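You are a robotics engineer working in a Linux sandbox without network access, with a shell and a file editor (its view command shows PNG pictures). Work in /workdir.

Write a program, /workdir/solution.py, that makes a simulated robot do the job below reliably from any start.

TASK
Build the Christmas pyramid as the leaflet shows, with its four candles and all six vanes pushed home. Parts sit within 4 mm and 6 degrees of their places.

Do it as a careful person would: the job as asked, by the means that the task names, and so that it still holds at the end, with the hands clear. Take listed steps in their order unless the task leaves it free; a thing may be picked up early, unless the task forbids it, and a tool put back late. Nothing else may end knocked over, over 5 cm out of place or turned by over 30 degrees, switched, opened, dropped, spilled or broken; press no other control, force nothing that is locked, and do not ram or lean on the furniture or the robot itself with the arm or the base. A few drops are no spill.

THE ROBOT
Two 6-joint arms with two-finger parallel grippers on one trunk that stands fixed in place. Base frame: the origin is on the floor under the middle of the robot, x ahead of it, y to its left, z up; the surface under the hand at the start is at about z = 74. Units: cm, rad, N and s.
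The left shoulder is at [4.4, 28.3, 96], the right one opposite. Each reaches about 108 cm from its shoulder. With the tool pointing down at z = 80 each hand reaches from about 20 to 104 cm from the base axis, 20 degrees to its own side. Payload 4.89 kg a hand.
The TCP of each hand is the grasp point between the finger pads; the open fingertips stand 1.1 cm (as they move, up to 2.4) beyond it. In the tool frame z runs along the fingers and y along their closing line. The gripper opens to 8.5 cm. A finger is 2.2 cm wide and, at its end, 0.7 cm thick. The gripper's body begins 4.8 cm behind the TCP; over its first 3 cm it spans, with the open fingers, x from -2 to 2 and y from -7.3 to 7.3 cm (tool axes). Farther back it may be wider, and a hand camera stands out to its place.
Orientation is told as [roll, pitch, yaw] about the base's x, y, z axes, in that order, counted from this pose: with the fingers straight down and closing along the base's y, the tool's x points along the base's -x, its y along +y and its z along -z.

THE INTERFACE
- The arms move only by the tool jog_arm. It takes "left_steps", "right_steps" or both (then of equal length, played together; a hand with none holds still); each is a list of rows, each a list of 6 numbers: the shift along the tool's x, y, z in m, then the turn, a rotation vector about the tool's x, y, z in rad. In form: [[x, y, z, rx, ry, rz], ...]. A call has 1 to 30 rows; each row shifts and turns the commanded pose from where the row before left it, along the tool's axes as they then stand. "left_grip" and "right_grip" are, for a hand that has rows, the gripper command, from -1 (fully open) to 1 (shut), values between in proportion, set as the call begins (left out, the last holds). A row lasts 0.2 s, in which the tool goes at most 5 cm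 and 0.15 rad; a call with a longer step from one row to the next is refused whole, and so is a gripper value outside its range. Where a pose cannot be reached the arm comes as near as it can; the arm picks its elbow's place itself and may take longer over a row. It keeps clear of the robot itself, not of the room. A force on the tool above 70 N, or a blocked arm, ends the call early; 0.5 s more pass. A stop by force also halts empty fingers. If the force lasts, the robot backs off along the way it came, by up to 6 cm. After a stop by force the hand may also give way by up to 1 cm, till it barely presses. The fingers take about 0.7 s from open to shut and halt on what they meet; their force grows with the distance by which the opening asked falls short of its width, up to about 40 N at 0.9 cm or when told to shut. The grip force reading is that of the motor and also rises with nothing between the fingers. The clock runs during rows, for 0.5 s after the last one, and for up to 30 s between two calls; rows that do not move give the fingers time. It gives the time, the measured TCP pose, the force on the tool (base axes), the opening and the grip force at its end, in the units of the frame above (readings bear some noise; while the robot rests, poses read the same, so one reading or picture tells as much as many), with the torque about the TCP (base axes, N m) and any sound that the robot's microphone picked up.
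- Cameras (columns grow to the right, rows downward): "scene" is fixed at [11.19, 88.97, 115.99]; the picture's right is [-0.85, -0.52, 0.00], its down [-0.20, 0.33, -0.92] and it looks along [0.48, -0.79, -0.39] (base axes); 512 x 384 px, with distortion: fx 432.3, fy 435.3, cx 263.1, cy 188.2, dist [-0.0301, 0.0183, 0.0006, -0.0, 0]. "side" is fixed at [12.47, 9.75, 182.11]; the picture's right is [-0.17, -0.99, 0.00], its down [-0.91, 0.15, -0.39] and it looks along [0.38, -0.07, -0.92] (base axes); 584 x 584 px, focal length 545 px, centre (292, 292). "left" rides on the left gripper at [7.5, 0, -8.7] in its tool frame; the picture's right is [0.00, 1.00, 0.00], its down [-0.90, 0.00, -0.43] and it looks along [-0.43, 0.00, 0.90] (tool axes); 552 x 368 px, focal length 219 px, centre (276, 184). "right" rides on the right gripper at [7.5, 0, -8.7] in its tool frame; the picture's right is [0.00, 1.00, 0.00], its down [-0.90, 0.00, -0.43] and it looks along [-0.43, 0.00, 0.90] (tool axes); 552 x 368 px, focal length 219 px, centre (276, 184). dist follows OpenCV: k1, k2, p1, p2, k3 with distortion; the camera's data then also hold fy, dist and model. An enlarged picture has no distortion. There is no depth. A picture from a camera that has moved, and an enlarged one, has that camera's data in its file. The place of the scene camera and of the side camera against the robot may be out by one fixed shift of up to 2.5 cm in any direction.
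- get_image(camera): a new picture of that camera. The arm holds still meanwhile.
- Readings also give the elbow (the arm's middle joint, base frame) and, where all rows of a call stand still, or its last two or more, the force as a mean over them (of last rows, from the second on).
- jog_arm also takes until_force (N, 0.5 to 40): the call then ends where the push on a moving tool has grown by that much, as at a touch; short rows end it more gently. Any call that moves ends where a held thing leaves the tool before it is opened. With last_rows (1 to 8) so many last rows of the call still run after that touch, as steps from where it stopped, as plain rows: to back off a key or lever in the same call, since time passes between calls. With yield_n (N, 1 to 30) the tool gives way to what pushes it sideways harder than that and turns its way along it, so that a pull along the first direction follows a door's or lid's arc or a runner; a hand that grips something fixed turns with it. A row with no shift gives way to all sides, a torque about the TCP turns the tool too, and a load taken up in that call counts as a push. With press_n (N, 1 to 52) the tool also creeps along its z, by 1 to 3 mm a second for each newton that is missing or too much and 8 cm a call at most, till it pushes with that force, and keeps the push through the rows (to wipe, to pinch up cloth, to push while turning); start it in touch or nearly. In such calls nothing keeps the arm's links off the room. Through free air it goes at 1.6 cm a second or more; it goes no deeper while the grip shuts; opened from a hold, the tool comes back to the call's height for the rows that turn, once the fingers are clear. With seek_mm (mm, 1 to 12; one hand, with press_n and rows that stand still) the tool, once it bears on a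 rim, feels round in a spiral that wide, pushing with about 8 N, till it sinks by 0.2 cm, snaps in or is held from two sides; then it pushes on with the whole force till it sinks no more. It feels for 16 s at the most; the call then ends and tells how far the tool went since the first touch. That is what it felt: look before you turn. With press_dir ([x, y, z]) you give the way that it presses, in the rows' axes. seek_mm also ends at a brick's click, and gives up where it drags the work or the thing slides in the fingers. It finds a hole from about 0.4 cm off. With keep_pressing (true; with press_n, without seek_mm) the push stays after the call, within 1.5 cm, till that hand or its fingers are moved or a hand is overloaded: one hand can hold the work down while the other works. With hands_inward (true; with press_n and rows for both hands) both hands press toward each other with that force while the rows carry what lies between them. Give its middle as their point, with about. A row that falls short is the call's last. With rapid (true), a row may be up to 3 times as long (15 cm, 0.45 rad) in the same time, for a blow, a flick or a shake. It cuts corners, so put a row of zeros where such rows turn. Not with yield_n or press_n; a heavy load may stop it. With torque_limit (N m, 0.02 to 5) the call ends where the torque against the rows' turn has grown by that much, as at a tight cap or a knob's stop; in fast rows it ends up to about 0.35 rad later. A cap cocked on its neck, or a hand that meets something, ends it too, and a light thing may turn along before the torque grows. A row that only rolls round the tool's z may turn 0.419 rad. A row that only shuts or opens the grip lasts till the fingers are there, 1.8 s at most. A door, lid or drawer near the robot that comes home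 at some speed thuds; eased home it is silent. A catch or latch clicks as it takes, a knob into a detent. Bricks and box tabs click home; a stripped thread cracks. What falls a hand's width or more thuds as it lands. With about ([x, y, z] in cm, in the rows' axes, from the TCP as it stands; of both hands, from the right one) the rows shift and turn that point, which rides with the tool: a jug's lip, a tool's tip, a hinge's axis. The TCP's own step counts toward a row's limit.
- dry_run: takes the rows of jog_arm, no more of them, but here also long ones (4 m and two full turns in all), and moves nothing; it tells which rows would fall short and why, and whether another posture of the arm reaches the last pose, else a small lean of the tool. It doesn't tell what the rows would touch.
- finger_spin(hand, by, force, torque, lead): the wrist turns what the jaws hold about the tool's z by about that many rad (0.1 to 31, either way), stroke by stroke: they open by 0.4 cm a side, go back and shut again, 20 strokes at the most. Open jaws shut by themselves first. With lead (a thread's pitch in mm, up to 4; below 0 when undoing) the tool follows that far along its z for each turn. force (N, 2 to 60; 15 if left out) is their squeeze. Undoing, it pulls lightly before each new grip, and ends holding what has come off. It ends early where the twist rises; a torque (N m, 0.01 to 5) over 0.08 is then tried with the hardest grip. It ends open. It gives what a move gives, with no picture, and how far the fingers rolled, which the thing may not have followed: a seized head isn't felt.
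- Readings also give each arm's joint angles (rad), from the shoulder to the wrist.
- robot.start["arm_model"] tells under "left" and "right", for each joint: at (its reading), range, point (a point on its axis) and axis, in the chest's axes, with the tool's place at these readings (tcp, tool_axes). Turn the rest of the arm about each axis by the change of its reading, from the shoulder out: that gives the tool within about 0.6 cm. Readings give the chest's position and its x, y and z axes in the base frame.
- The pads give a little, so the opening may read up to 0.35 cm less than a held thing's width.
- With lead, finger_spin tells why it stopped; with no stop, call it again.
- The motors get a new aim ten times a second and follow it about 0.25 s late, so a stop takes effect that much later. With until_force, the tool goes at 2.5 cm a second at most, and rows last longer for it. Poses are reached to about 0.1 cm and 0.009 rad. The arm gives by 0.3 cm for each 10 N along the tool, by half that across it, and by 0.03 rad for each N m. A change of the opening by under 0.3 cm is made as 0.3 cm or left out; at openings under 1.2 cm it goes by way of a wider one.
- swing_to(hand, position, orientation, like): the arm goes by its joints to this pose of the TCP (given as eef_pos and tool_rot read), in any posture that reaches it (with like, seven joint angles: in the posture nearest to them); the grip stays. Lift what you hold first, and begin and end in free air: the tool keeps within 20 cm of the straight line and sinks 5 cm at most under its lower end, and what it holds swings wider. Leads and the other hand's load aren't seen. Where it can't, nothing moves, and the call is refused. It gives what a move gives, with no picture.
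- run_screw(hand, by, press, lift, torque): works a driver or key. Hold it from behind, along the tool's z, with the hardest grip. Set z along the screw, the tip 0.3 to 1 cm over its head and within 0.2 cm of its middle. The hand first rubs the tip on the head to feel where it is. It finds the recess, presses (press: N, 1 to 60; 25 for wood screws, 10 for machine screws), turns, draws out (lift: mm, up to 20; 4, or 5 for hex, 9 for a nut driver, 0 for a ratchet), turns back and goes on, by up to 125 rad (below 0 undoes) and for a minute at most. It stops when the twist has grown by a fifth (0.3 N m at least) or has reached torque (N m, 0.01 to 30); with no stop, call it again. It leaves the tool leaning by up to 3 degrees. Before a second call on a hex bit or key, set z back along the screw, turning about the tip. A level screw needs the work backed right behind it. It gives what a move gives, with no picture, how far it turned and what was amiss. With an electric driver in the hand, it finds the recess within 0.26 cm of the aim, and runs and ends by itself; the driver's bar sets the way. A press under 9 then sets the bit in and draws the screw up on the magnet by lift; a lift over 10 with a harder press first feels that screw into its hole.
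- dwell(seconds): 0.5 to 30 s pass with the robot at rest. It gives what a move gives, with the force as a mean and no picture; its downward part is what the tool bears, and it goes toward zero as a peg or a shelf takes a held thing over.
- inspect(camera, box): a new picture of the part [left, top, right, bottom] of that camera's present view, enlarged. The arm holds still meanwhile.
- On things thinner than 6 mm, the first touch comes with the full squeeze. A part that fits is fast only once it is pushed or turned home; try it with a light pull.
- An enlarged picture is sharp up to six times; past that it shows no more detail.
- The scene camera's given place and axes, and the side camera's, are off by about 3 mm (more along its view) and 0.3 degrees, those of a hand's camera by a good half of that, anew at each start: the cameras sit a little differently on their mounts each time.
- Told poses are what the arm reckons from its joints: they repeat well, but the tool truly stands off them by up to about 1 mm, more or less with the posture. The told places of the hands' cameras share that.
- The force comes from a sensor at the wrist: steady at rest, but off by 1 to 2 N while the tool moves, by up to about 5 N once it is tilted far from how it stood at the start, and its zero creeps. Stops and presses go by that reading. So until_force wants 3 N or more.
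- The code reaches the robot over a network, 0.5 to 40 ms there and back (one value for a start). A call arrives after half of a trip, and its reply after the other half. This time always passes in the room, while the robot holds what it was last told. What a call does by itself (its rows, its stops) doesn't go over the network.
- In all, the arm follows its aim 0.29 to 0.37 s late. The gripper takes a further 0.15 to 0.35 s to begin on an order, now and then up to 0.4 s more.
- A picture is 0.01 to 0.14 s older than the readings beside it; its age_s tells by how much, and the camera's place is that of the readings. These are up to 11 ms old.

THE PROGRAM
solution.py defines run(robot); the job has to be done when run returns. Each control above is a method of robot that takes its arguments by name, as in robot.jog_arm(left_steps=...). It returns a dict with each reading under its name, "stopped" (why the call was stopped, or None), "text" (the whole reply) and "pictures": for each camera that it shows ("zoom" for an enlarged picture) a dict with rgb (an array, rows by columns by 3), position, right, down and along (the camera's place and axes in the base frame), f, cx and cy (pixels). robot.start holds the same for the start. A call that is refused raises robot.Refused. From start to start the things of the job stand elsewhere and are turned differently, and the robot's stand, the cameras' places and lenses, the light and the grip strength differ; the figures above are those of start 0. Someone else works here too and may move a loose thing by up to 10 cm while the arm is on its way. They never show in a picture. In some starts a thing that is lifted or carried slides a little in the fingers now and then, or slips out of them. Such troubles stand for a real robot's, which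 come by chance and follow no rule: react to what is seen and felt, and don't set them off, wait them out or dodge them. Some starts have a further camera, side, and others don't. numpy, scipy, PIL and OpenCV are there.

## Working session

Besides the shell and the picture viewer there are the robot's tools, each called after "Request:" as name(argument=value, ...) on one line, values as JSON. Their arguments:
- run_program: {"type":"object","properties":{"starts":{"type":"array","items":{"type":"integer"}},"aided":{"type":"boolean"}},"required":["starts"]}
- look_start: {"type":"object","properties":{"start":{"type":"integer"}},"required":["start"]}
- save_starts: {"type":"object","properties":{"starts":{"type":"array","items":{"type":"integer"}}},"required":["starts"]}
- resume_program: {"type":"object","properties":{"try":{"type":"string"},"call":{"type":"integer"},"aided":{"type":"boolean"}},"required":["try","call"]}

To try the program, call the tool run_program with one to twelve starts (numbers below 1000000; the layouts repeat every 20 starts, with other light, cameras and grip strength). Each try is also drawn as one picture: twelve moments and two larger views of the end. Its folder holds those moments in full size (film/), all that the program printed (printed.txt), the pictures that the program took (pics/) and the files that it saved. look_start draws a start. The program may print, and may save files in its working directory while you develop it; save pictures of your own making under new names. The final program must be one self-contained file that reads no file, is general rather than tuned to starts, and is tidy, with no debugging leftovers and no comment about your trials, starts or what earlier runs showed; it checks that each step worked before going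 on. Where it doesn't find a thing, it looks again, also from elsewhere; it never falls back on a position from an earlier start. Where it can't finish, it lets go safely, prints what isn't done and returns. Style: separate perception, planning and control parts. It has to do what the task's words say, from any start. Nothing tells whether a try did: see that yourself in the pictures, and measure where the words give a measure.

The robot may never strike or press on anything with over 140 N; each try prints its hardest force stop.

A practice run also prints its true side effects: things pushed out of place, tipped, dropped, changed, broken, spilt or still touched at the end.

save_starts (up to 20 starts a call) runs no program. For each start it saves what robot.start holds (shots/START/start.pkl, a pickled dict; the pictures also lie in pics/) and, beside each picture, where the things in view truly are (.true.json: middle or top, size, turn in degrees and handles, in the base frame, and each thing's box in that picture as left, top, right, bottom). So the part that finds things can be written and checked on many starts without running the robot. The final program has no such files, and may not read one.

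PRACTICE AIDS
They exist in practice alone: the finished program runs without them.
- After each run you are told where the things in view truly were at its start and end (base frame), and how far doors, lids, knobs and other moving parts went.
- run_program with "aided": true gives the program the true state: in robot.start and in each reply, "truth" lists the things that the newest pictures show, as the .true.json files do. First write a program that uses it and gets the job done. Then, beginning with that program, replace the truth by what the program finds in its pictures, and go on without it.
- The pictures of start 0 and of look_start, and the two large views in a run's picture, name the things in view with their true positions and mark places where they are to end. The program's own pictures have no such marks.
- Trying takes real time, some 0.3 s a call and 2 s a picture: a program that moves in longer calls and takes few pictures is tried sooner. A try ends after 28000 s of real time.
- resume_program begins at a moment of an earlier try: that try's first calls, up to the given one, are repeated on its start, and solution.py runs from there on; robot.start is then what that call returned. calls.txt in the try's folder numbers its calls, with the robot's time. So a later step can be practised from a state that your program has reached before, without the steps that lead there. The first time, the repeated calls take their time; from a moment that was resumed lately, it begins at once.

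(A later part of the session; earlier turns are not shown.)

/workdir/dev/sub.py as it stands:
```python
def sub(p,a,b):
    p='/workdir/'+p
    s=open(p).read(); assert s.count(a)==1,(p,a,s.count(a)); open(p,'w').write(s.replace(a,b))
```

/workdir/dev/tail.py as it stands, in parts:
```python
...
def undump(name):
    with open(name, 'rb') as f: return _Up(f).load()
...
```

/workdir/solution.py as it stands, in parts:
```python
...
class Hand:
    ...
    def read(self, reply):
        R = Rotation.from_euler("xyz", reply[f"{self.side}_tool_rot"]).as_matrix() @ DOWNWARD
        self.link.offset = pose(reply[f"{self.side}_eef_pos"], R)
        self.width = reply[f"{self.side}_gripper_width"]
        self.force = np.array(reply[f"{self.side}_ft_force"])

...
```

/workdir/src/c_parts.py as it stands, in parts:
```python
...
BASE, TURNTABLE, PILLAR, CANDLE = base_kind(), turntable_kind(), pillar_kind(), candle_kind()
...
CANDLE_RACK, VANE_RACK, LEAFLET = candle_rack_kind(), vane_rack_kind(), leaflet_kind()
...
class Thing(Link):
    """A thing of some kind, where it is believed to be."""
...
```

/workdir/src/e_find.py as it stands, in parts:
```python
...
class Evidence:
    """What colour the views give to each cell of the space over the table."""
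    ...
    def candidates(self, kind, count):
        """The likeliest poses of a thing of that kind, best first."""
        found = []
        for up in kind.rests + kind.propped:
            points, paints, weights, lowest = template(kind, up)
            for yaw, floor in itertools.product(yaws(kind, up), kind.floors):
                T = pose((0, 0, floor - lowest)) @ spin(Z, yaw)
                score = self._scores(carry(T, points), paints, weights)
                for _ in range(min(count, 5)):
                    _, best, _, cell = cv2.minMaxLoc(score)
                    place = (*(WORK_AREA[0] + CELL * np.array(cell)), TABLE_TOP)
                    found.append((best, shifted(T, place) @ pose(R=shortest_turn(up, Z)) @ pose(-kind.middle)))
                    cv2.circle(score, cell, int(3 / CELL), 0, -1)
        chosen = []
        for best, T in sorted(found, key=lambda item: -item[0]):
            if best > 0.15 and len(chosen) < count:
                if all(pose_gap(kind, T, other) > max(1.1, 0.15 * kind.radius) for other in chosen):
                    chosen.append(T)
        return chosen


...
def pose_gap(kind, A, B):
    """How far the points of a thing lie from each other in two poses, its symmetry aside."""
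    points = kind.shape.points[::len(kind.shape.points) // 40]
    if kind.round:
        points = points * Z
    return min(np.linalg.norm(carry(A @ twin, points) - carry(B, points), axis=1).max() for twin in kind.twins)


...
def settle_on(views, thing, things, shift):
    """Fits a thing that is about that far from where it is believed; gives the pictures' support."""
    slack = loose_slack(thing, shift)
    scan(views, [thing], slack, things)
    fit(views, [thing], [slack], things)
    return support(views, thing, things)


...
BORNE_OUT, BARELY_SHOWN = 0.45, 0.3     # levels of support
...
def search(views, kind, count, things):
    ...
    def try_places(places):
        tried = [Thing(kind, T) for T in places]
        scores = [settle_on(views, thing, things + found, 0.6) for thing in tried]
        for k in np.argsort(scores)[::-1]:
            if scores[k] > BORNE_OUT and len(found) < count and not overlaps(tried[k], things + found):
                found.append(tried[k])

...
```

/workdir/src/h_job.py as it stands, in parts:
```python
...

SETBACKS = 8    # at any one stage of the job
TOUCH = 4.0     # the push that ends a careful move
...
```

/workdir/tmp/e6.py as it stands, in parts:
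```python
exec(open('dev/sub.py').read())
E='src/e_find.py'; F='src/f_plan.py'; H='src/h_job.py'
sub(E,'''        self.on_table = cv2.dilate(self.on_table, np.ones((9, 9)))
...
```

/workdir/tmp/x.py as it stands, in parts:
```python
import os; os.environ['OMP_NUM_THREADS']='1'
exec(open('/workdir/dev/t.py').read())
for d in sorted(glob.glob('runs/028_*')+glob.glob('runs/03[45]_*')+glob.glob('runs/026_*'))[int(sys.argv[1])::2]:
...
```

```bash
cd /workdir && cat > tmp/edit.py <<'EOF'
exec(open('dev/sub.py').read())
sub('src/e_find.py', '''    found = []

    def try_places(places):''', '''    found, enough = [], BARELY_SHOWN if kind.flat else BORNE_OUT    # racks show their edges poorly

    def try_places(places):''')
sub('src/e_find.py', 'if scores[k] > BORNE_OUT and len(found)', 'if scores[k] > enough and len(found)')
sub('src/h_job.py', 'SETBACKS = 8    #', 'SETBACKS = 12   #')
EOF
python tmp/edit.py && awk 'length>120' src/*.py; cat mk.sh build.sh; cat dev/full.py; cat dev/sum.sh; ./mk.sh full && python -c "import ast;ast.parse(open('solution.py').read())" && wc -l solution.py
```

```text
#!/bin/bash
cd /workdir; cat src/[a-z]_*.py dev/tail.py $(for e in "$@"; do echo dev/$e.py; done) > solution.py; python -c "import ast;ast.parse(open('solution.py').read())"
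#!/bin/bash
cd /workdir; cat src/[a-z]_*.py > ${1:-solution.py}
def wrap_(owner, name, after=None, before=None):
    f = getattr(owner, name) if owner else globals()[name]
    def g(*a, **k):
        c = before(*a, **k) if before else None
        r = f(*a, **k)
        if after: after(r, c, *a, **k)
        return r
    setattr(owner, name, g) if owner else globals().__setitem__(name, g)
def r2(x): return round(float(x), 2)
def D(T): return f'{T[:3,3].round(2)} {np.degrees(turn_vector(T[:3,:3])).round(1)}'
def _rec(r, c, b, views):
    log('stock', len(views), 'complete' if r else 'INCOMPLETE', ' '.join(f'{t.kind.name}:{t.middle.round(1)}/{r2(support(views, t, b.things))}' for t in b.things if t.parent is None))
    snap('survey', views, b.things, b.things); dump(f"k{DEV['calls']:04d}.pkl", (views, b.things))
wrap_(Workshop, 'recognise', _rec)
def _ch(r, c, b, parts, seat, *a):
    if r and a: log('CHOOSE', a, round(r[2].opening, 1), seat.kind.name, r[0].side, r[1].middle.round(1), 'grasp', P(r[2].tool), 'cpu', r2(time.process_time() - c))
wrap_(None, 'choose', _ch, lambda *a: time.process_time())
def _bf(r, c, views, t, things, slacks):
    if len(slacks) > 1:
        log('  fit', t.kind.name, len(views), r2(r), D(inverse(c) @ t.offset))
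        if r < .7 or len(views) > 1: snap('fit_' + t.kind.name, views, [t], things)
        if r < .7: dump(f"f{DEV['calls']:04d}.pkl", (views, things, t, c))
wrap_(None, 'best_fit', _bf, lambda views, t, *a: t.offset)
def _ms(r, c, views, seat, base, things, part):
    log('  meas', part.kind.name, 'sup', r2(r[0]), r2(r[1]), 'seat', D(inverse(c[0]) @ seat.pose), 'part', D(inverse(c[1]) @ part.offset), 'SEATED' if part.parent is seat else '')
    snap('meas_' + part.kind.name, views, [part] + ([h.part for h in seat.hosts] or [base]), things); dump(f"s{DEV['calls']:04d}.pkl", (views, things, seat, part, c))
wrap_(None, 'measure_seat', _ms, lambda views, seat, base, things, part: (seat.pose, part.offset))
def _sl(r, c, b, hand, goal, *a, **k):
    if DEV.get('ins') and b.held(hand):
        seat, tr = DEV['ins']; o = (b.held(hand).pose[:3, 3] - seat.pose[:3, 3]) @ seat.outward
        e = (inverse(seat.pose) @ b.held(hand).pose)[:3, 3]; e = e[1:] if seat.kind is VANE else e[:2]
        tr.append(f' {o:.2f}' + (f'({e[0]:.2f},{e[1]:.2f})' if len(tr) in (1, 3) else '') + ('!' if r else ''))
wrap_(Room, 'slide', _sl)
def _sf(r, c, b, hand):
    if DEV.get('ins'):
        seat, tr = DEV['ins']; f = hand.force @ seat.outward; DEV.setdefault('f0', f); tr.append(f":{f - DEV['f0']:.1f}")
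    if DEV.get('do'): DEV['do'][1].append(round(float((DEV['do'][0] - hand.force)[2]), 1))
wrap_(Room, 'steady_force', _sf)
def _fi(r, c, b, hand, way, force, *a, **k):
    if DEV.get('do'): return DEV['do'][1].append(('sink', r2((hand.pose - c)[:3, 3] @ way), r2((hand.force - DEV['do'][0]) @ -way)))
    log('  [seek]', ((hand.pose - c)[:3, 3]).round(2), [l for l in DEV['last']['text'].split('\n') if ':' not in l[:26] or 'stop' in l][:3], DEV['last'].get('stopped'))
wrap_(Room, 'press', _fi, lambda b, hand, *a, **k: hand.pose)
def _in0(b, hand, seat, *a): DEV['ins'] = (seat, []); DEV.pop('f0', 0)
def _in1(r, c, b, hand, seat, twin, nudge):
    log('  insert', seat.kind.name, 'OK' if r else 'CAUGHT', nudge, ''.join(DEV.pop('ins')[1][1:]))
wrap_(Builder, 'insert', _in1, _in0)
def _do0(b, hand, way, unl): DEV['do'] = (unl, [])
def _do1(r, c, b, hand, way, unl): (lambda l: l and log('  drawn', l))(DEV.pop('do')[1])
wrap_(Builder, 'draw_out', _do1, _do0)
wrap_(Workshop, 'look_closer', lambda r, c, b, t: log('  closer', t.kind.name, t.middle.round(1), len(r)))
wrap_(None, 'best_drag', lambda r, c, b, p: log('DRAG', p.kind.name, p.middle.round(1), r and (r[0].side, P(r[1]), r[2].round(1))))
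wrap_(Builder, 'lay_down', None, lambda *a: log('LAY DOWN'))
_fill = Builder.fill
def _dfill(b, seat):
    checkpoint(b, f"{DEV['calls']:04d}")
    try: _fill(b, seat)
    except Trouble as t:
        DEV.pop('ins', 0); log('TROUBLE', t, DEV.pop('do', ('', ''))[1], DEV.get('nw') if 'way' in str(t) or 'place' in str(t) else ''); raise
Builder.fill = _dfill
def checkpoint(b, tag): dump(f'ck_{tag}.pkl', (b, DEV['calls']))
_run = run
@guarded
def run(robot):
    DEV['robot'] = robot
    if 'RESUME' in globals():
        b = restore(robot, RESUME); Builder.get_ready = lambda s: None; B = Builder; globals()['Builder'] = lambda r: b
        _Pk.persistent_id = (lambda f: lambda s, o: ('cls', 'Builder') if o is B else f(s, o))(_Pk.persistent_id)
    _run(robot); log('END', 'cpu', r2(time.process_time()), 'real', r2(time.time() - DEV['t0']))
#!/bin/bash
# short summary of a run's logs
cd /workdir; for d in runs/$1_*; do echo "== $d: $(grep -c 'insert.*OK' $d/log.txt) ok, $(grep -c CAUGHT $d/log.txt) caught; $(tail -1 $d/log.txt | cut -c1-200)"; grep -h "TROUBLE\|\[stop\|short\|closer\|seek\|LAY\|slow\|snd" $d/log.txt | cut -c1-${2:-150} | head -${3:-14}; done
2311 solution.py
```

```bash
cd /workdir && cat dev/t.py | head -60; ls runs/034_start12 | head -30; ls runs | tail -30
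```

```text
import glob,pickle,json,time,sys,os
for _f in sorted(glob.glob('/workdir/src/[a-z]_*.py')): exec(compile(open(_f).read(),_f,'exec'))
from PIL import Image
np.set_printoptions(precision=3,suppress=True,linewidth=170)
def draw(v,things,sc=1,occ=None,sp=3):
    im=cv2.resize(v.rgb,None,fx=sc,fy=sc,interpolation=cv2.INTER_CUBIC)
    for t in things:
        o=Outline(v,t,things if occ is None else occ,sp)
        if not len(o): continue
        for (x,y),oo in zip((o.in_picture()[1]+.5)*sc-.5,o.outer): cv2.circle(im,(int(round(x)),int(round(y))),0 if sc<2 else 1,(0,255,0) if oo else (0,255,255),-1)
    return im
def mont(ims,cols,out='/workdir/tmp/a.png'):
    w=max(i.shape[1] for i in ims);h=max(i.shape[0] for i in ims)
    M=np.zeros((h*((len(ims)+cols-1)//cols),w*cols,3),np.uint8)
    for k,i in enumerate(ims): M[(k//cols)*h:(k//cols)*h+i.shape[0],(k%cols)*w:(k%cols)*w+i.shape[1]]=i
    Image.fromarray(M).save(out)
def oldviews(run,*ids):
    out=[];mounts={}
    for i in ids:
        d=pickle.load(open(glob.glob(f'/workdir/runs/{run}*/v{i:03d}_*.pkl')[0],'rb'))
        T=pose(*d['pose']); R=np.c_[d['right'],d['down'],d['along']]; u,_,vt=np.linalg.svd(R)
        m=mounts.setdefault(d['hand'],Link(inverse(T)@pose(d['position'],u@vt)))
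        v=View(d,T,m,[Thing(gripper_kind(round(d['width'],1)),T)]); v.d=d; out.append(v)
    return out
KN={'pyramid base':BASE,'pyramid turntable':TURNTABLE,'turned pillar':PILLAR,'thin candle':CANDLE,'cross beam':BEAM,'rotor hub':HUB,'rotor vane':VANE}
def truth(s):
    th={}
    for f in glob.glob(f'/workdir/shots/{s%20}/pics/*.true.json'):
        for t in json.load(open(f))['things']: th[(t['name'],tuple(t['centre']))]=t
    return [t for t in th.values() if t['name'] in KN]
def eul(T): return np.degrees(Rotation.from_matrix(T[:3,:3]).as_euler('xyz'))
exec(compile(open('/workdir/dev/tail.py').read(),'tail','exec'))
calls.txt
ck_0025.pkl
ck_0056.pkl
ck_0087.pkl
ck_0120.pkl
ck_0155.pkl
ck_0190.pkl
ck_0225.pkl
ck_0261.pkl
ck_0300.pkl
ck_0332.pkl
ck_0372.pkl
ck_0411.pkl
ck_0464.pkl
ck_0501.pkl
ck_0540.pkl
f0067.pkl
f0098.pkl
f0349.pkl
film
film.png
k0022.pkl
k0025.pkl
k0591.pkl
log.txt
o0022_survey.jpg
o0025_survey.jpg
o0029_fit_turntable.jpg
o0040_meas_turntable.jpg
o0056_meas_turntable.jpg
025_start3
025_start4
025_start5
026_start4
026_start6
026_start7
026_start8
027_start10
027_start9
028_start11
028_start12
028_start13
028_start14
028_start15
028_start8
029_start8
030_start8
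031_start8
032_start8
033_start8
034_start10
034_start12
034_start16
034_start17
034_start18
034_start19
035_start10
035_start23
035_start36
035_start45
```

```bash
cd /workdir && grep -n "def undump" -A8 dev/tail.py; cat > tmp/flat.py <<'EOF'
exec(open('/workdir/dev/t.py').read())
for d in sorted(glob.glob('/workdir/runs/03[45]_*')+glob.glob('/workdir/runs/028_*')):
    f=sorted(glob.glob(d+'/k*.pkl'))[0]
    try: views,things=undump(f)
    except Exception as e: print(d,'ERR',e); continue
    out=[]
    for kind in (CANDLE_RACK,VANE_RACK,LEAFLET):
        true=[t for t in things if t.kind is kind]
        order=[BASE,CANDLE_RACK,VANE_RACK,LEAFLET]
        known=[t for t in things if t.kind in order[:order.index(kind)]]
        tried=[Thing(kind,T) for T in Evidence(views,known).candidates(kind,8)]
        sc=[settle_on(views,t,known,0.6) for t in tried]
        gaps=[pose_gap(kind,t.pose,true[0].pose) if true else 99 for t in tried]
        out.append(f"{kind.name}: true {max([s for s,g in zip(sc,gaps) if g<1.5],default=-1):.2f} false {max([(round(s,2),round(g,1)) for s,g in zip(sc,gaps) if g>=1.5],default=-1)}")
    print(d[-14:],' | '.join(out),flush=True)
EOF
timeout 550 python tmp/flat.py 2>&1 | tail -30
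```

```text
57:def undump(name):
58-    with open(name, 'rb') as f: return _Up(f).load()
59-def checkpoint(b, tag):
60-    dump(f'ck_{tag}.pkl', (b, DEV['calls'])); log('checkpoint', tag)
61-def restore(robot, path):
62-    DEV['robot'] = robot
63-    b, DEV['calls'] = undump(path)
64-    b.attempts=collections.Counter(); b.clues=[]
65-    for h in b.hands:
ns/028_start11 candle rack: true 0.74 false (np.float64(0.47), np.float64(2.0)) | vane rack: true 0.72 false (np.float64(0.52), np.float64(2.5)) | leaflet: true 0.75 false (np.float64(0.45), np.float64(3.7))
ns/028_start12 candle rack: true 0.84 false (np.float64(0.41), np.float64(2.9)) | vane rack: true 0.63 false (np.float64(0.52), np.float64(29.1)) | leaflet: true 0.93 false (np.float64(0.53), np.float64(2.6))
ns/028_start13 candle rack: true 0.80 false (np.float64(0.42), np.float64(4.1)) | vane rack: true 0.64 false (np.float64(0.42), np.float64(29.7)) | leaflet: true 0.99 false (np.float64(0.53), np.float64(10.8))
ns/028_start14 candle rack: true 0.70 false (np.float64(0.4), np.float64(2.8)) | vane rack: true 0.66 false (np.float64(0.59), np.float64(2.5)) | leaflet: true 0.62 false (np.float64(0.41), np.float64(3.8))
ns/028_start15 candle rack: true 0.70 false (np.float64(0.51), np.float64(3.0)) | vane rack: true 0.71 false (np.float64(0.54), np.float64(2.4)) | leaflet: true 0.80 false (np.float64(0.37), np.float64(1.6))
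uns/028_start8 candle rack: true 0.77 false (np.float64(0.5), np.float64(2.0)) | vane rack: true 0.69 false (np.float64(0.55), np.float64(2.1)) | leaflet: true 0.69 false (np.float64(0.29), np.float64(4.8))
ns/034_start10 candle rack: true 0.84 false (np.float64(0.51), np.float64(4.6)) | vane rack: true 0.61 false (np.float64(0.44), np.float64(29.7)) | leaflet: true 0.95 false (np.float64(0.83), np.float64(1.7))
ns/034_start12 candle rack: true 0.88 false (np.float64(0.44), np.float64(2.9)) | vane rack: true 0.61 false (np.float64(0.49), np.float64(29.1)) | leaflet: true 0.94 false (np.float64(0.54), np.float64(9.3))
ns/034_start16 candle rack: true 0.79 false (np.float64(0.41), np.float64(4.4)) | vane rack: true 0.55 false (np.float64(0.44), np.float64(2.4)) | leaflet: true 0.85 false (np.float64(0.47), np.float64(2.3))
ns/034_start17 candle rack: true 0.72 false (np.float64(0.45), np.float64(23.9)) | vane rack: true 0.61 false (np.float64(0.57), np.float64(2.3)) | leaflet: true 0.66 false (np.float64(0.38), np.float64(3.8))
ns/034_start18 candle rack: true 0.84 false (np.float64(0.54), np.float64(2.6)) | vane rack: true 0.65 false (np.float64(0.29), np.float64(38.1)) | leaflet: true 0.70 false (np.float64(0.27), np.float64(21.2))
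ns/034_start19 candle rack: true 0.55 false (np.float64(0.33), np.float64(3.0)) | vane rack: true 0.50 false (np.float64(0.3), np.float64(38.1)) | leaflet: true 0.91 false (np.float64(0.3), np.float64(6.1))
ns/035_start10 candle rack: true 0.86 false (np.float64(0.46), np.float64(4.7)) | vane rack: true 0.64 false (np.float64(0.46), np.float64(29.7)) | leaflet: true 0.95 false (np.float64(0.57), np.float64(1.6))
ns/035_start23 candle rack: true 0.88 false (np.float64(0.5), np.float64(23.5)) | vane rack: true 0.60 false (np.float64(0.54), np.float64(2.3)) | leaflet: true 0.83 false (np.float64(0.4), np.float64(15.5))
ns/035_start36 candle rack: true 0.86 false (np.float64(0.45), np.float64(4.3)) | vane rack: true 0.60 false (np.float64(0.41), np.float64(38.1)) | leaflet: true 0.85 false (np.float64(0.45), np.float64(2.4))
ns/035_start45 candle rack: true 0.77 false (np.float64(0.34), np.float64(4.2)) | vane rack: true 0.62 false (np.float64(0.56), np.float64(2.2)) | leaflet: true 0.74 false (np.float64(0.42), np.float64(10.0))
```

Request:
run_program(starts=[100,121,142,163,184,205])

```text
start 100: the program ran to its end; ended at 1191 s after 610 calls; force stops 0; side effects: none; picture: runs/036_start100/film.png
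truly, at the start (base frame, cm): pyramid base middle [47.8, -2.6, 75.7], turned -86.0 degrees; pyramid turntable middle [66.8, 38.4, 82.2], turned 115.0 degrees; turned pillar middle [60.8, 22.9, 81.3], turned -179.0 degrees; turned pillar middle [61.0, 16.4, 81.3], turned -179.0 degrees; thin candle middle [47.5, 34.6, 78.3], turned -179.0 degrees; thin candle middle [47.7, 28.4, 78.3], turned -179.0 degrees; thin candle middle [47.8, 22.2, 78.3], turned -179.0 degrees; thin candle middle [48.0, 16.0, 78.3], turned -179.0 degrees; cross beam middle [43.1, 47.1, 74.6], turned 3.0 degrees; rotor hub middle [37.4, -30.7, 77.5], turned 148.0 degrees; rotor vane middle [44.9, -26.4, 78.0], turned 104.0 degrees; rotor vane middle [51.9, -24.6, 78.0], turned 104.0 degrees; rotor vane middle [58.9, -22.9, 78.0], turned 104.0 degrees; rotor vane middle [47.8, -38.0, 78.0], turned -76.0 degrees; rotor vane middle [54.8, -36.3, 78.0], turned -76.0 degrees; rotor vane middle [61.8, -34.6, 78.0], turned -76.0 degrees
truly, at the end (base frame, cm): pyramid base middle [47.9, -2.6, 75.7], turned -86.0 degrees; pyramid turntable middle [47.9, -2.6, 84.2], turned 72.0 degrees; turned pillar middle [48.4, -10.1, 82.5], turned -105.0 degrees; turned pillar middle [47.4, 4.9, 82.5], turned 172.0 degrees; thin candle middle [55.1, -8.2, 79.5], turned -152.0 degrees; thin candle middle [41.5, -9.1, 79.5], turned 151.0 degrees; thin candle middle [54.3, 3.8, 79.5], turned 144.0 degrees; thin candle middle [40.7, 2.9, 79.5], turned -148.0 degrees; cross beam middle [47.8, -2.6, 88.1], turned -86.0 degrees; rotor hub middle [47.9, -2.6, 92.9], turned -166.0 degrees; rotor vane middle [49.8, 3.7, 93.7], turned 73.0 degrees; rotor vane middle [46.2, -9.0, 93.7], turned -104.0 degrees; rotor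 vane middle [52.5, -7.3, 93.7], turned -45.0 degrees; rotor vane middle [43.4, 2.2, 93.7], turned 132.0 degrees; rotor vane middle [54.3, -1.0, 93.7], turned 14.0 degrees; rotor vane middle [41.5, -4.3, 93.7], turned -165.0 degrees
The pyramid is built.

start 121: the program ran to its end; ended at 1099 s after 611 calls; force stops 0; side effects: none; picture: runs/036_start121/film.png
truly, at the start (base frame, cm): pyramid base middle [55.1, -1.3, 75.7], turned -81.0 degrees; pyramid turntable middle [35.8, 24.8, 82.4], turned -12.0 degrees; turned pillar middle [59.4, 24.0, 81.3], turned -180.0 degrees; turned pillar middle [59.5, 17.5, 81.3], turned -180.0 degrees; thin candle middle [46.4, 35.9, 78.3], turned -180.0 degrees; thin candle middle [46.4, 29.7, 78.3], turned -180.0 degrees; thin candle middle [46.5, 23.5, 78.3], turned -180.0 degrees; thin candle middle [46.5, 17.3, 78.3], turned -180.0 degrees; cross beam middle [50.7, 45.3, 74.6], turned 175.0 degrees; rotor hub middle [38.1, -44.0, 76.7], turned 37.0 degrees; rotor vane middle [53.1, -23.3, 78.0], turned 92.0 degrees; rotor vane middle [60.3, -23.1, 78.0], turned 92.0 degrees; rotor vane middle [67.5, -22.9, 78.0], turned 92.0 degrees; rotor vane middle [53.5, -35.3, 78.0], turned -88.0 degrees; rotor vane middle [60.7, -35.1, 78.0], turned -88.0 degrees; rotor vane middle [67.9, -34.9, 78.0], turned -88.0 degrees
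truly, at the end (base frame, cm): pyramid base middle [55.1, -1.3, 75.7], turned -81.0 degrees; pyramid turntable middle [55.1, -1.3, 84.2], turned -38.0 degrees; turned pillar middle [56.2, -8.7, 82.5], turned 133.0 degrees; turned pillar middle [54.0, 6.1, 82.5], turned 177.0 degrees; thin candle middle [62.7, -6.3, 79.5], turned -4.0 degrees; thin candle middle [49.3, -8.2, 79.5], turned -138.0 degrees; thin candle middle [60.9, 5.6, 79.5], turned 146.0 degrees; thin candle middle [47.5, 3.6, 79.5], turned -145.0 degrees; cross beam middle [55.1, -1.3, 88.1], turned 99.0 degrees; rotor hub middle [55.1, -1.3, 92.9], turned 91.0 degrees; rotor vane middle [55.4, -7.9, 93.7], turned -87.0 degrees; rotor vane middle [61.0, -4.4, 93.7], turned -27.0 degrees; rotor vane middle [55.0, 5.3, 93.7], turned 91.0 degrees; rotor vane middle [49.4, 1.9, 93.7], turned 151.0 degrees; rotor vane middle [60.8, 2.1, 93.7], turned 31.0 degrees; rotor vane middle [49.5, -4.7, 93.7], turned -149.0 degrees
The pyramid is built.

start 142: the program ran to its end; ended at 1188 s after 625 calls; force stops 0; side effects: none; picture: runs/036_start142/film.png
truly, at the start (base frame, cm): pyramid base middle [44.8, -7.1, 75.7], turned -78.0 degrees; pyramid turntable middle [51.5, 41.0, 82.4], turned 174.0 degrees; turned pillar middle [53.5, 18.5, 81.3], turned 180.0 degrees; turned pillar middle [53.5, 12.0, 81.3], turned 180.0 degrees; thin candle middle [40.5, 30.5, 78.3], turned -180.0 degrees; thin candle middle [40.5, 24.3, 78.3], turned -180.0 degrees; thin candle middle [40.5, 18.1, 78.3], turned -180.0 degrees; thin candle middle [40.5, 11.9, 78.3], turned -180.0 degrees; cross beam middle [32.0, 23.6, 74.6], turned -108.0 degrees; rotor hub middle [35.1, -39.6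, 77.5], turned -175.0 degrees; rotor vane middle [41.7, -33.0, 78.0], turned 95.0 degrees; rotor vane middle [48.9, -32.3, 78.0], turned 95.0 degrees; rotor vane middle [56.0, -31.7, 78.0], turned 95.0 degrees; rotor vane middle [42.8, -44.9, 78.0], turned -85.0 degrees; rotor vane middle [50.0, -44.3, 78.0], turned -85.0 degrees; rotor vane middle [57.2, -43.6, 78.0], turned -85.0 degrees
truly, at the end (base frame, cm): pyramid base middle [44.8, -7.1, 75.7], turned -78.0 degrees; pyramid turntable middle [44.8, -7.1, 84.2], turned 121.0 degrees; turned pillar middle [46.4, -14.5, 82.5], turned 140.0 degrees; turned pillar middle [43.3, 0.2, 82.5], turned 175.0 degrees; thin candle middle [52.8, -11.6, 79.5], turned 8.0 degrees; thin candle middle [39.5, -14.4, 79.5], turned -124.0 degrees; thin candle middle [50.3, 0.2, 79.5], turned 160.0 degrees; thin candle middle [37.0, -2.7, 79.5], turned -133.0 degrees; cross beam middle [44.8, -7.1, 88.1], turned -78.0 degrees; rotor hub middle [44.9, -7.1, 92.9], turned -130.0 degrees; rotor vane middle [51.3, -8.3, 93.7], turned -10.0 degrees; rotor vane middle [47.3, -13.3, 93.7], turned -68.0 degrees; rotor vane middle [42.8, -0.9, 93.7], turned 108.0 degrees; rotor vane middle [38.4, -5.8, 93.7], turned 168.0 degrees; rotor vane middle [49.2, -2.1, 93.7], turned 49.0 degrees; rotor vane middle [40.5, -12.1, 93.7], turned -132.0 degrees
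Setback: the other hand finds no place to look from.
Setback: the beam is not where it was.
The pyramid is built.

start 163: the program ran to its end; ended at 1206 s after 624 calls; force stops 0; side effects: none; picture: runs/036_start163/film.png
truly, at the start (base frame, cm): pyramid base middle [41.7, 4.8, 75.7], turned -85.0 degrees; pyramid turntable middle [27.6, 51.4, 82.4], turned 54.0 degrees; turned pillar middle [48.5, 28.5, 81.3], turned 180.0 degrees; turned pillar middle [48.5, 22.0, 81.3], turned 180.0 degrees; thin candle middle [35.5, 40.5, 78.3], turned 180.0 degrees; thin candle middle [35.5, 34.3, 78.3], turned 180.0 degrees; thin candle middle [35.5, 28.1, 78.3], turned 180.0 degrees; thin candle middle [35.5, 21.9, 78.3], turned 180.0 degrees; cross beam middle [25.2, 31.5, 74.6], turned -73.0 degrees; rotor hub middle [33.3, -22.8, 77.5], turned 176.0 degrees; rotor vane middle [40.9, -17.3, 78.0], turned 86.0 degrees; rotor vane middle [48.1, -17.7, 78.0], turned 86.0 degrees; rotor vane middle [55.3, -18.2, 78.0], turned 86.0 degrees; rotor vane middle [40.1, -29.2, 78.0], turned -94.0 degrees; rotor vane middle [47.3, -29.7, 78.0], turned -94.0 degrees; rotor vane middle [54.5, -30.2, 78.0], turned -94.0 degrees
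truly, at the end (base frame, cm): pyramid base middle [41.7, 4.9, 75.7], turned -85.0 degrees; pyramid turntable middle [41.7, 4.9, 84.2], turned -29.0 degrees; turned pillar middle [42.3, -2.6, 82.5], turned -122.0 degrees; turned pillar middle [41.1, 12.4, 82.5], turned 167.0 degrees; thin candle middle [49.0, -0.6, 79.5], turned 141.0 degrees; thin candle middle [35.4, -1.7, 79.5], turned 137.0 degrees; thin candle middle [48.0, 11.4, 79.5], turned 149.0 degrees; thin candle middle [34.5, 10.3, 79.5], turned 172.0 degrees; cross beam middle [41.6, 4.9, 88.1], turned -85.0 degrees; rotor hub middle [41.7, 4.9, 92.9], turned -155.0 degrees; rotor vane middle [41.1, -1.7, 93.7], turned -95.0 degrees; rotor vane middle [42.5, 11.4, 93.7], turned 82.0 degrees; rotor vane middle [47.1, 1.1, 93.7], turned -34.0 degrees; rotor vane middle [35.7, 2.1, 93.8], turned -155.0 degrees; rotor vane middle [36.4, 8.8, 93.7], turned 143.0 degrees; rotor vane middle [47.7, 7.6, 93.6], turned 25.0 degrees
Setback: the vane is not home.
The pyramid is built.

start 184: the program ran to its end; ended at 1381 s after 696 calls; force stops 0; side effects: none; picture: runs/036_start184/film.png
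truly, at the start (base frame, cm): pyramid base middle [44.1, 6.0, 75.7], turned 90.0 degrees; pyramid turntable middle [55.0, 49.1, 82.3], turned -110.0 degrees; turned pillar middle [55.0, 30.3, 81.3], turned -179.0 degrees; turned pillar middle [55.2, 23.8, 81.3], turned -179.0 degrees; thin candle middle [41.7, 42.0, 78.3], turned -179.0 degrees; thin candle middle [41.9, 35.8, 78.3], turned -179.0 degrees; thin candle middle [42.0, 29.6, 78.3], turned -179.0 degrees; thin candle middle [42.2, 23.4, 78.3], turned -179.0 degrees; cross beam middle [23.3, 39.9, 74.6], turned 101.0 degrees; rotor hub middle [25.3, -11.1, 76.7], turned 78.0 degrees; rotor vane middle [36.0, -22.9, 78.0], turned 100.0 degrees; rotor vane middle [43.1, -21.6, 78.0], turned 100.0 degrees; rotor vane middle [50.2, -20.3, 78.0], turned 100.0 degrees; rotor vane middle [38.2, -34.6, 78.0], turned -80.0 degrees; rotor vane middle [45.3, -33.4, 78.0], turned -80.0 degrees; rotor vane middle [52.3, -32.1, 78.0], turned -80.0 degrees
truly, at the end (base frame, cm): pyramid base middle [44.1, 6.0, 75.7], turned 90.0 degrees; pyramid turntable middle [44.1, 6.0, 84.2], turned -170.0 degrees; turned pillar middle [44.2, -1.5, 82.5], turned 156.0 degrees; turned pillar middle [44.1, 13.5, 82.5], turned 169.0 degrees; thin candle middle [51.0, 0.0, 79.5], turned -160.0 degrees; thin candle middle [37.4, -0.1, 79.5], turned 147.0 degrees; thin candle middle [50.9, 12.0, 79.5], turned 140.0 degrees; thin candle middle [37.3, 11.9, 79.5], turned -178.0 degrees; cross beam middle [44.1, 6.0, 88.1], turned 90.0 degrees; rotor hub middle [44.1, 5.9, 92.9], turned 75.0 degrees; rotor vane middle [37.8, 4.2, 93.7], turned -165.0 degrees; rotor vane middle [46.0, 12.3, 93.7], turned 74.0 degrees; rotor vane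 middle [42.4, -0.4, 93.7], turned -105.0 degrees; rotor vane middle [39.5, 10.6, 93.7], turned 135.0 degrees; rotor vane middle [48.7, 1.2, 93.6], turned -47.0 degrees; rotor vane middle [50.5, 7.5, 93.7], turned 13.0 degrees
Setback: the pillar slipped out of the fingers.
Setback: the pillar needs another grip.
The pyramid is built.

start 205: the program ran to its end; ended at 1093 s after 594 calls; force stops 0; side effects: none; picture: runs/036_start205/film.png
truly, at the start (base frame, cm): pyramid base middle [41.5, 1.1, 75.7], turned -91.0 degrees; pyramid turntable middle [61.2, 40.5, 82.1], turned 98.0 degrees; turned pillar middle [51.5, 28.4, 81.3], turned 175.0 degrees; turned pillar middle [50.9, 21.9, 81.3], turned 175.0 degrees; thin candle middle [39.5, 41.4, 78.3], turned 175.0 degrees; thin candle middle [39.0, 35.3, 78.3], turned 175.0 degrees; thin candle middle [38.5, 29.1, 78.3], turned 175.0 degrees; thin candle middle [38.0, 22.9, 78.3], turned 175.0 degrees; cross beam middle [26.8, 27.7, 74.6], turned 68.0 degrees; rotor hub middle [35.6, -28.6, 77.5], turned -169.0 degrees; rotor vane middle [41.6, -21.4, 78.0], turned 101.0 degrees; rotor vane middle [48.7, -20.0, 78.0], turned 101.0 degrees; rotor vane middle [55.7, -18.7, 78.0], turned 101.0 degrees; rotor vane middle [43.8, -33.1, 78.0], turned -79.0 degrees; rotor vane middle [50.9, -31.8, 78.0], turned -79.0 degrees; rotor vane middle [57.9, -30.5, 78.0], turned -79.0 degrees
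truly, at the end (base frame, cm): pyramid base middle [41.5, 1.1, 75.7], turned -91.0 degrees; pyramid turntable middle [41.5, 1.1, 84.2], turned 53.0 degrees; turned pillar middle [41.5, -6.4, 82.5], turned -117.0 degrees; turned pillar middle [41.6, 8.6, 82.5], turned -161.0 degrees; thin candle middle [48.3, -5.0, 79.5], turned 119.0 degrees; thin candle middle [34.7, -4.9, 79.5], turned 147.0 degrees; thin candle middle [48.4, 7.0, 79.5], turned 130.0 degrees; thin candle middle [34.8, 7.1, 79.5], turned -161.0 degrees; cross beam middle [41.5, 1.1, 88.1], turned 89.0 degrees; rotor hub middle [41.5, 1.1, 92.9], turned -142.0 degrees; rotor vane middle [42.6, -5.4, 93.7], turned -80.0 degrees; rotor vane middle [40.7, 7.6, 93.7], turned 97.0 degrees; rotor vane middle [46.7, 5.2, 93.7], turned 38.0 degrees; rotor vane middle [47.6, -1.4, 93.7], turned -23.0 degrees; rotor vane middle [35.5, 3.7, 93.7], turned 156.0 degrees; rotor vane middle [36.3, -2.9, 93.7], turned -143.0 degrees
The pyramid is built.
```

```bash
cd /workdir && dev/sum.sh 036 200 20
```

```text
== runs/036_start100: 15 ok, 1 caught; [610 1191s] END cpu 155.36 real 2330.81
[156 308s]   [short] left [-0.001  0.056  0.588] [0. 0. 0.] time: 308.2 | left_eef_pos: [40.57, 2.86, 86.59] | left_tool_rot: [0.01, 0.0, 0.066] | left_ft_force: [-0.3, 0.1, -0.6] | left_mean force: [
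[250 517s]   [short] left [ 0.672 -0.005 -0.87 ] [ 0.  -0.3 -0.2] time: 517.1 | left_eef_pos: [54.99, -8.2, 84.87] | left_tool_rot: [0.0, 0.04, 0.857] | left_ft_force: [-0.4, 0.6, -0.4] | left_wrist_t
== runs/036_start121: 15 ok, 2 caught; [611 1099s] END cpu 156.91 real 2130.46
== runs/036_start142: 15 ok, 0 caught; [625 1188s] END cpu 178.08 real 2303.04
[97 183s] TROUBLE the other hand finds no place to look from  ('right', '[35.06 -6.89 87.75] [-179.9   32.6 -139.8]', '->', '[ 54.802 -21.416  87.825] [179.9  32.7 -40.1]')
[282 514s] TROUBLE the beam is not where it was  
== runs/036_start163: 16 ok, 0 caught; [624 1206s] END cpu 181.64 real 2333.36
[444 834s]   [snd] heard: thud, thud
[447 836s] TROUBLE the vane is not home  
== runs/036_start184: 15 ok, 3 caught; [696 1380s] END cpu 214.01 real 2628.67
[25 54s]   closer turntable [55.  49.1 82.3] 1
[28 64s]   closer pillar [54.9 30.3 81.2] 1
[31 73s]   closer pillar [55.1 23.7 81.4] 1
[34 79s]   closer hub [ 25.2 -11.   76.7] 1
[106 220s]   [stop] stopped in row 5 (left hand): the held thing left the tool; the commanded pose is now the measured one
[106 220s] TROUBLE the pillar slipped out of the fingers  
[127 266s] LAY DOWN
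[132 282s] TROUBLE the pillar needs another grip  
[147 306s]   closer pillar [73.6 40.3 75.2] 1
[303 636s]   [short] left [ 0.672  0.156 -0.975] [ 0.2  0.1 -0.1] time: 635.5 | left_eef_pos: [50.75, -0.0, 84.95] | left_tool_rot: [-0.001, 0.044, 0.794] | left_ft_force: [0.0, -0.3, 0.0] | left_wris
[540 1071s]   [slow route] 3.9 None
== runs/036_start205: 15 ok, 0 caught; [594 1093s] END cpu 150.21 real 2132.5
```

View /workdir/runs/036_start163/film.png

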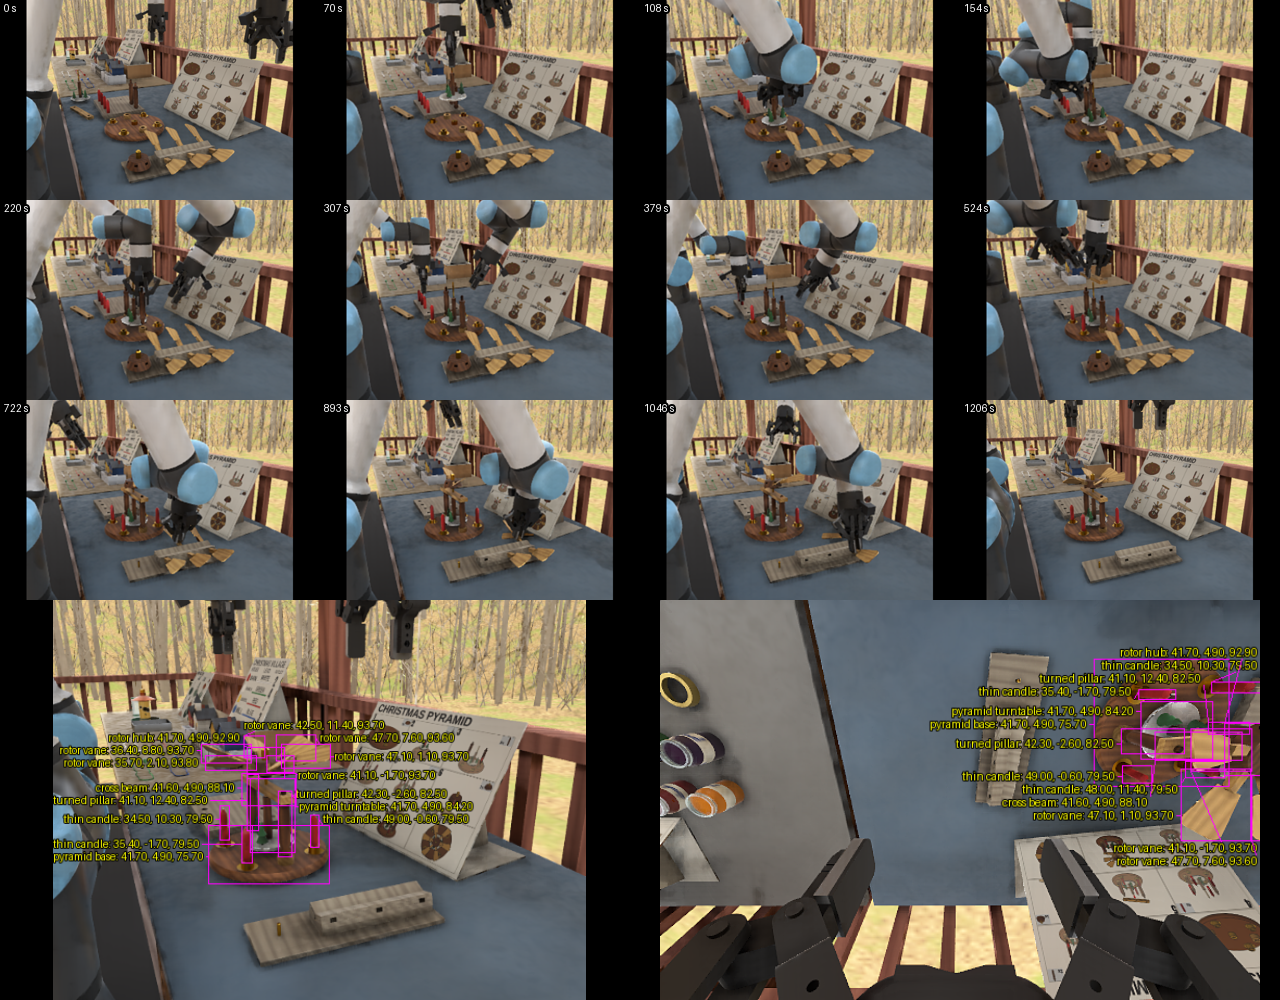

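```bash
cd /workdir && awk -F'[[ ]' '$2>=405 && $2<=505' runs/036_start163/log.txt | cut -c1-330; ls runs/036_start163/o04*
```

```text
[408 764s]   insert vane OK [0. 0. 0.]  2.44(-0.03,0.05):0.0 1.59(0.01,-0.02):0.2 1.15:0.6 0.46 0.12:0.8 -0.02:0.3 -0.15:1.3
[413 771s]   meas vane sup 0.98 0.97 seat [-0.08 -0.09 -0.01] [-0.6 -0.3 -0.9] part [ 0.06  0.03 -0.05] [0.4 1.4 0.1] SEATED
[413 771s] CHOOSE (0, True) 3.0 vane right [ 40.  -29.2  78. ] grasp [1.35 0.   2.55] [180.   0.  -0.] cpu 0.81
[416 781s]   fit vane 1 0.98 [-0.19  0.07  0.03] [-0.6  0.1  0.2]
[418 783s]   fit vane 2 0.91 [-0. -0.  0.] [-0.4  0.4  0.2]
[428 804s]   drawn [('sink', 0.04, 3.82), 0.4, 0.6]
[430 809s]   fit vane 1 0.83 [ 0.02 -0.01 -0.  ] [ 0.4 -0.   0.2]
[430 809s]   fit base 1 0.89 [ 0.09  0.04 -0.05] [-0.  0. -0.]
[433 813s]   meas vane sup 0.99 0.87 seat [-0.01 -0.06 -0.13] [ 0.5  0.  -0. ] part [ 0.06 -0.01  0.06] [-0.1 -0.1 -1.1] 
[443 832s]   insert vane OK [0. 0. 0.]  2.45(-0.01,-0.12):0.0 1.54(-0.04,-0.16):0.6 1.11:0.7 0.60 0.28:6.4
[444 834s]   [snd] heard: thud, thud
[447 836s]   meas vane sup 0.98 0.17 seat [-0.02 -0.04 -0.01] [0.4 0.1 0.3] part [ 0.15 -0.17 -0.06] [-0.5 -0.8  0. ] SEATED
[447 836s] TROUBLE the vane is not home  
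[459 852s] stock 8 complete base:[41.7  4.9 75.7]/0.72 candle rack:[42.3 31.5 75. ]/0.91 vane rack:[ 43.3 -23.4  75.9]/0.76 leaflet:[72.7  1.8 87.2]/0.72 vane:[ 47.3 -29.7  77.9]/0.96 vane:[ 54.5 -30.1  77.9]/0.87 vane:[ 55.2 -18.2  78. ]/0.73 vane:[ 59.6 -12.7  74.7]/0.83
[459 852s] CHOOSE (0, True) 3.0 vane right [ 55.2 -18.2  78. ] grasp [1.35 0.   2.4 ] [180.   0.  -0.] cpu 1.14
[461 877s]   fit vane 1 0.98 [ 0.06 -0.03 -0.16] [ 0.5 -0.9 -0.1]
[463 879s]   fit vane 2 0.88 [ 0.02 -0.04  0.06] [-0.3  0.4  0.3]
[473 901s]   drawn [('sink', 0.08, 3.5), -0.8, -1.0]
[477 913s]   fit vane 1 0.79 [-0.    0.01 -0.01] [ 0.4  0.3 -0. ]
[477 913s]   fit base 1 0.87 [ 0.05  0.02 -0.04] [-0.  0. -0.]
[481 920s]   meas vane sup 0.99 0.87 seat [-0.02  0.03 -0.07] [0.  0.3 0.3] part [ 0.1  -0.03  0.11] [ 0.  -0.2 -0.9] 
[495 944s]   insert vane OK [0. 0. 0.]  2.36(0.01,-0.05):0.0 1.53(0.01,-0.01):-1.0 1.11:-0.4 0.44 0.08:-0.2 -0.00:0.1 -0.18:1.5
[500 952s]   meas vane sup 0.98 0.94 seat [-0.01  0.04 -0.1 ] [ 0.1  1.6 -0.1] part [ 0.04 -0.   -0.07] [-0.1  1.   1.1] SEATED
[500 952s] CHOOSE (0, True) 3.0 vane right [ 47.3 -29.7  77.9] grasp [1.35 0.   2.55] [180.   0.  -0.] cpu 0.5
[502 958s]   fit vane 1 0.97 [-0.2   0.07  0.15] [0.9 0.4 1. ]
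[504 960s]   fit vane 2 0.88 [-0.01 -0.04  0.09] [0.3 0.8 0.3]
runs/036_start163/o0413_meas_vane.jpg
runs/036_start163/o0418_fit_vane.jpg
runs/036_start163/o0433_meas_vane.jpg
runs/036_start163/o0447_meas_vane.jpg
runs/036_start163/o0459_survey.jpg
runs/036_start163/o0463_fit_vane.jpg
runs/036_start163/o0481_meas_vane.jpg
```

```bash
cd /workdir && awk -F'[[ ]' '$2>=78 && $2<=125' runs/036_start142/log.txt | cut -c1-260; echo; awk -F'[[ ]' '$2>=275 && $2<=310' runs/036_start142/log.txt | cut -c1-400; grep -h "short" runs/036_start100/log.txt runs/036_start184/log.txt | cut -c1-1400
```

```text
[81 149s]   insert pillar OK [0. 0. 0.]  1.91(0.02,-0.04):0.0 1.11(0.02,-0.02):-0.2 0.64:0.1 0.45 0.10:1.9 0.10:5.3
[85 154s]   meas pillar sup 0.71 0.92 seat [-0.05  0.03 -0.09] [-0.1 -0.3 -0.1] part [-0.01  0.    0.02] [0.1 0.3 0.1] SEATED
[85 154s] CHOOSE (0, True) 3.9 pillar left [53.5 18.4 81.1] grasp [0.  0.  9.2] [180.   0. 180.] cpu 0.18
[87 158s]   fit pillar 1 0.81 [-0.13  0.15 -1.22] [-0.  -0.1  0. ]
[89 160s]   fit pillar 2 0.78 [ 0.04 -0.05 -1.81] [ 0.2  0.2 -0. ]
[96 178s]   fit pillar 1 0.57 [ 0.1  -0.06  0.06] [-0.4 -0.3  0. ]
[96 178s]   fit base 1 0.88 [ 0.01 -0.   -0.06] [ 0. -0.  0.]
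[97 183s] TROUBLE the other hand finds no place to look from  ('right', '[35.06 -6.89 87.75] [-179.9   32.6 -139.8]', '->', '[ 54.802 -21.416  87.825] [179.9  32.7 -40.1]')
[109 204s] stock 8 complete base:[44.7 -7.2 75.7]/0.67 candle rack:[47.2 21.5 75. ]/0.74 vane rack:[ 44.9 -38.8  75.8]/0.66 leaflet:[73.2 -1.6 87.2]/0.75 vane:[ 49.9 -44.4  77.8]/0.94 vane:[ 42.7 -45.   77.9]/0.95 vane:[ 57.1 -43.7  77.8]/0.93 vane:[ 56.  -31.
[112 217s]   fit pillar 1 0.55 [0.01 0.02 0.01] [ 0.2 -0.1 -0. ]
[112 217s]   fit base 1 0.89 [-0.08  0.04 -0.06] [-0.   0.  -0.2]
[116 226s]   meas pillar sup 0.73 0.9 seat [ 0.04  0.02 -0.13] [-0.1 -0.1  0.1] part [-0.06  0.01  0.  ] [ 0.2  0.2 -0. ] 

[276 498s]   meas candle sup 0.66 0.98 seat [ 0.04  0.01 -0.05] [-0.2  0.   0.1] part [ 0.04 -0.01  0.09] [-0.4  0.  -0.2] SEATED
[276 498s] CHOOSE (0, True) 4.6 beam left [31.8 23.6 74.8] grasp [0.  0.  2.4] [180.   0. 180.] cpu 0.16
[280 513s]   fit beam 1 0.99 [-0.   -0.2  -0.18] [ 3.1  0.3 -0.2]
[282 514s]   fit beam 2 0.57 [-0.02  0.15 -0.45] [0.9 0.7 0.3]
[282 514s] TROUBLE the beam is not where it was  
[294 525s] stock 9 complete base:[44.8 -7.2 75.7]/0.73 candle rack:[47.2 21.5 75. ]/0.78 vane rack:[ 45.  -38.8  75.8]/0.69 leaflet:[73.2 -1.7 87.2]/0.78 vane:[ 50.  -44.3  77.9]/0.94 vane:[ 42.8 -45.   78. ]/0.91 vane:[ 57.1 -43.7  77.9]/0.91 vane:[ 56.  -31.8  77.9]/0.81 vane:[ 48.8 -32.4  77.9]/0.85 vane:[ 41.7 -33.1  77.9]/0.83 hub:[ 35.  -39.7  77.5]/0.77 beam:[30.1 18.  74.6]/0.91
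[294 525s] CHOOSE (0, True) 4.6 beam left [30.1 18.  74.6] grasp [0.  0.  2.4] [180.   0. 180.] cpu 0.18
[296 541s]   fit beam 1 0.99 [-0.06  0.03 -0.05] [-0.3  0.1 -0.1]
[298 543s]   fit beam 2 0.99 [ 0.02 -0.02 -0.13] [-0.1 -0.   0. ]
[306 560s]   fit beam 1 0.9 [-0.01  0.   -0.06] [0.1 0.3 0.3]
[306 560s]   fit base 1 0.85 [-0.16  0.06 -0.06] [ 0.   0.  -0.2]
[310 568s]   meas beam sup 0.84 0.95 seat [ 0.05  0.   -0.15] [-0.1  0.   0.1] part [-0.01  0.    0.03] [-0.  -0.3 -0. ] 
[156 308s]   [short] left [-0.001  0.056  0.588] [0. 0. 0.] time: 308.2 | left_eef_pos: [40.57, 2.86, 86.59] | left_tool_rot: [0.01, 0.0, 0.066] | left_ft_force: [-0.3, 0.1, -0.6] | left_mean force: [-0.45, -0.09, -0.61] | left_wrist_torque: [-0.01, -0.02, -0.01] | left_gripper_width: 2.56 | left_gripper_force: 0.1 | left_joint angles: [0.592, 0.272, 0.0, 2.026, 2.292, 1.58, 0.658] | left_elbow: [15.11, 35.08, 136.9] | right_eef_pos: [51.82, -0.95, 95.17] | right_tool_rot: [-0.002, -0.293, 2.794] | right_ft_force: [0.1, -0.4, -0.1] | right_mean force: [0.03, -0.46, -0.07] | right_wrist_torque: [0.06, 0.0, -0.03] | right_gripper_width: 8.51 | right_gripper_force: 0.1 | right_joint angles: [0.428, 0.422, 0.0, 1.522, 1.733, 1.367, -2.388] | right_elbow: [21.6, -34.1, 134.82] | left joints allow a turn about the tool's z of: [3.665, -2.269] | chest position: [0.0, 0.01, 96.0] | chest axes: [[1.0, 0.0, 0.0], [0.0, 1.0, 0.0], [0.0, 0.0, 1.0]]
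[250 517s]   [short] left [ 0.672 -0.005 -0.87 ] [ 0.  -0.3 -0.2] time: 517.1 | left_eef_pos: [54.99, -8.2, 84.87] | left_tool_rot: [0.0, 0.04, 0.857] | left_ft_force: [-0.4, 0.6, -0.4] | left_wrist_torque: [-0.08, -0.06, 0.01] | left_gripper_width: 1.41 | left_gripper_force: 28.9 | left_joint angles: [0.592, 0.646, 0.0, 1.487, 2.128, 1.531, 1.449] | left_elbow: [26.81, 27.21, 129.9] | right_eef_pos: [42.08, -33.08, 112.91] | right_tool_rot: [0.002, 0.005, 0.003] | right_ft_force: [-0.3, -0.2, -0.2] | right_wrist_torque: [0.05, -0.04, 0.01] | right_gripper_width: 8.51 | right_gripper_force: 0.0 | right_joint angles: [-0.127, -0.346, 0.0, 1.887, 1.536, 1.571, -0.131] | right_elbow: [-8.22, -39.5, 135.98] | left joints allow a turn about the tool's z of: [4.363, -1.571] | chest position: [0.0, 0.01, 96.0] | chest axes: [[1.0, 0.0, 0.0], [0.0, 1.0, 0.0], [0.0, 0.0, 1.0]]
[303 636s]   [short] left [ 0.672  0.156 -0.975] [ 0.2  0.1 -0.1] time: 635.5 | left_eef_pos: [50.75, -0.0, 84.95] | left_tool_rot: [-0.001, 0.044, 0.794] | left_ft_force: [0.0, -0.3, 0.0] | left_wrist_torque: [0.07, 0.01, 0.03] | left_gripper_width: 1.36 | left_gripper_force: 35.2 | left_joint angles: [0.517, 0.473, 0.0, 1.775, 2.239, 1.527, 1.309] | left_elbow: [22.52, 31.82, 133.8] | right_eef_pos: [41.92, -33.06, 112.95] | right_tool_rot: [0.002, -0.002, 0.0] | right_ft_force: [-0.3, 0.3, 0.1] | right_wrist_torque: [-0.01, -0.06, -0.01] | right_gripper_width: 8.52 | right_gripper_force: 0.1 | right_joint angles: [-0.127, -0.353, 0.0, 1.892, 1.539, 1.569, -0.129] | right_elbow: [-8.51, -39.4, 135.9] | left joints allow a turn about the tool's z of: [4.363, -1.745] | chest position: [0.0, 0.01, 96.0] | chest axes: [[1.0, 0.0, 0.0], [0.0, 1.0, 0.0], [0.0, 0.0, 1.0]]
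```

View /workdir/runs/036_start163/o0433_meas_vane.jpg

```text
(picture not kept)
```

View /workdir/runs/036_start163/o0447_meas_vane.jpg

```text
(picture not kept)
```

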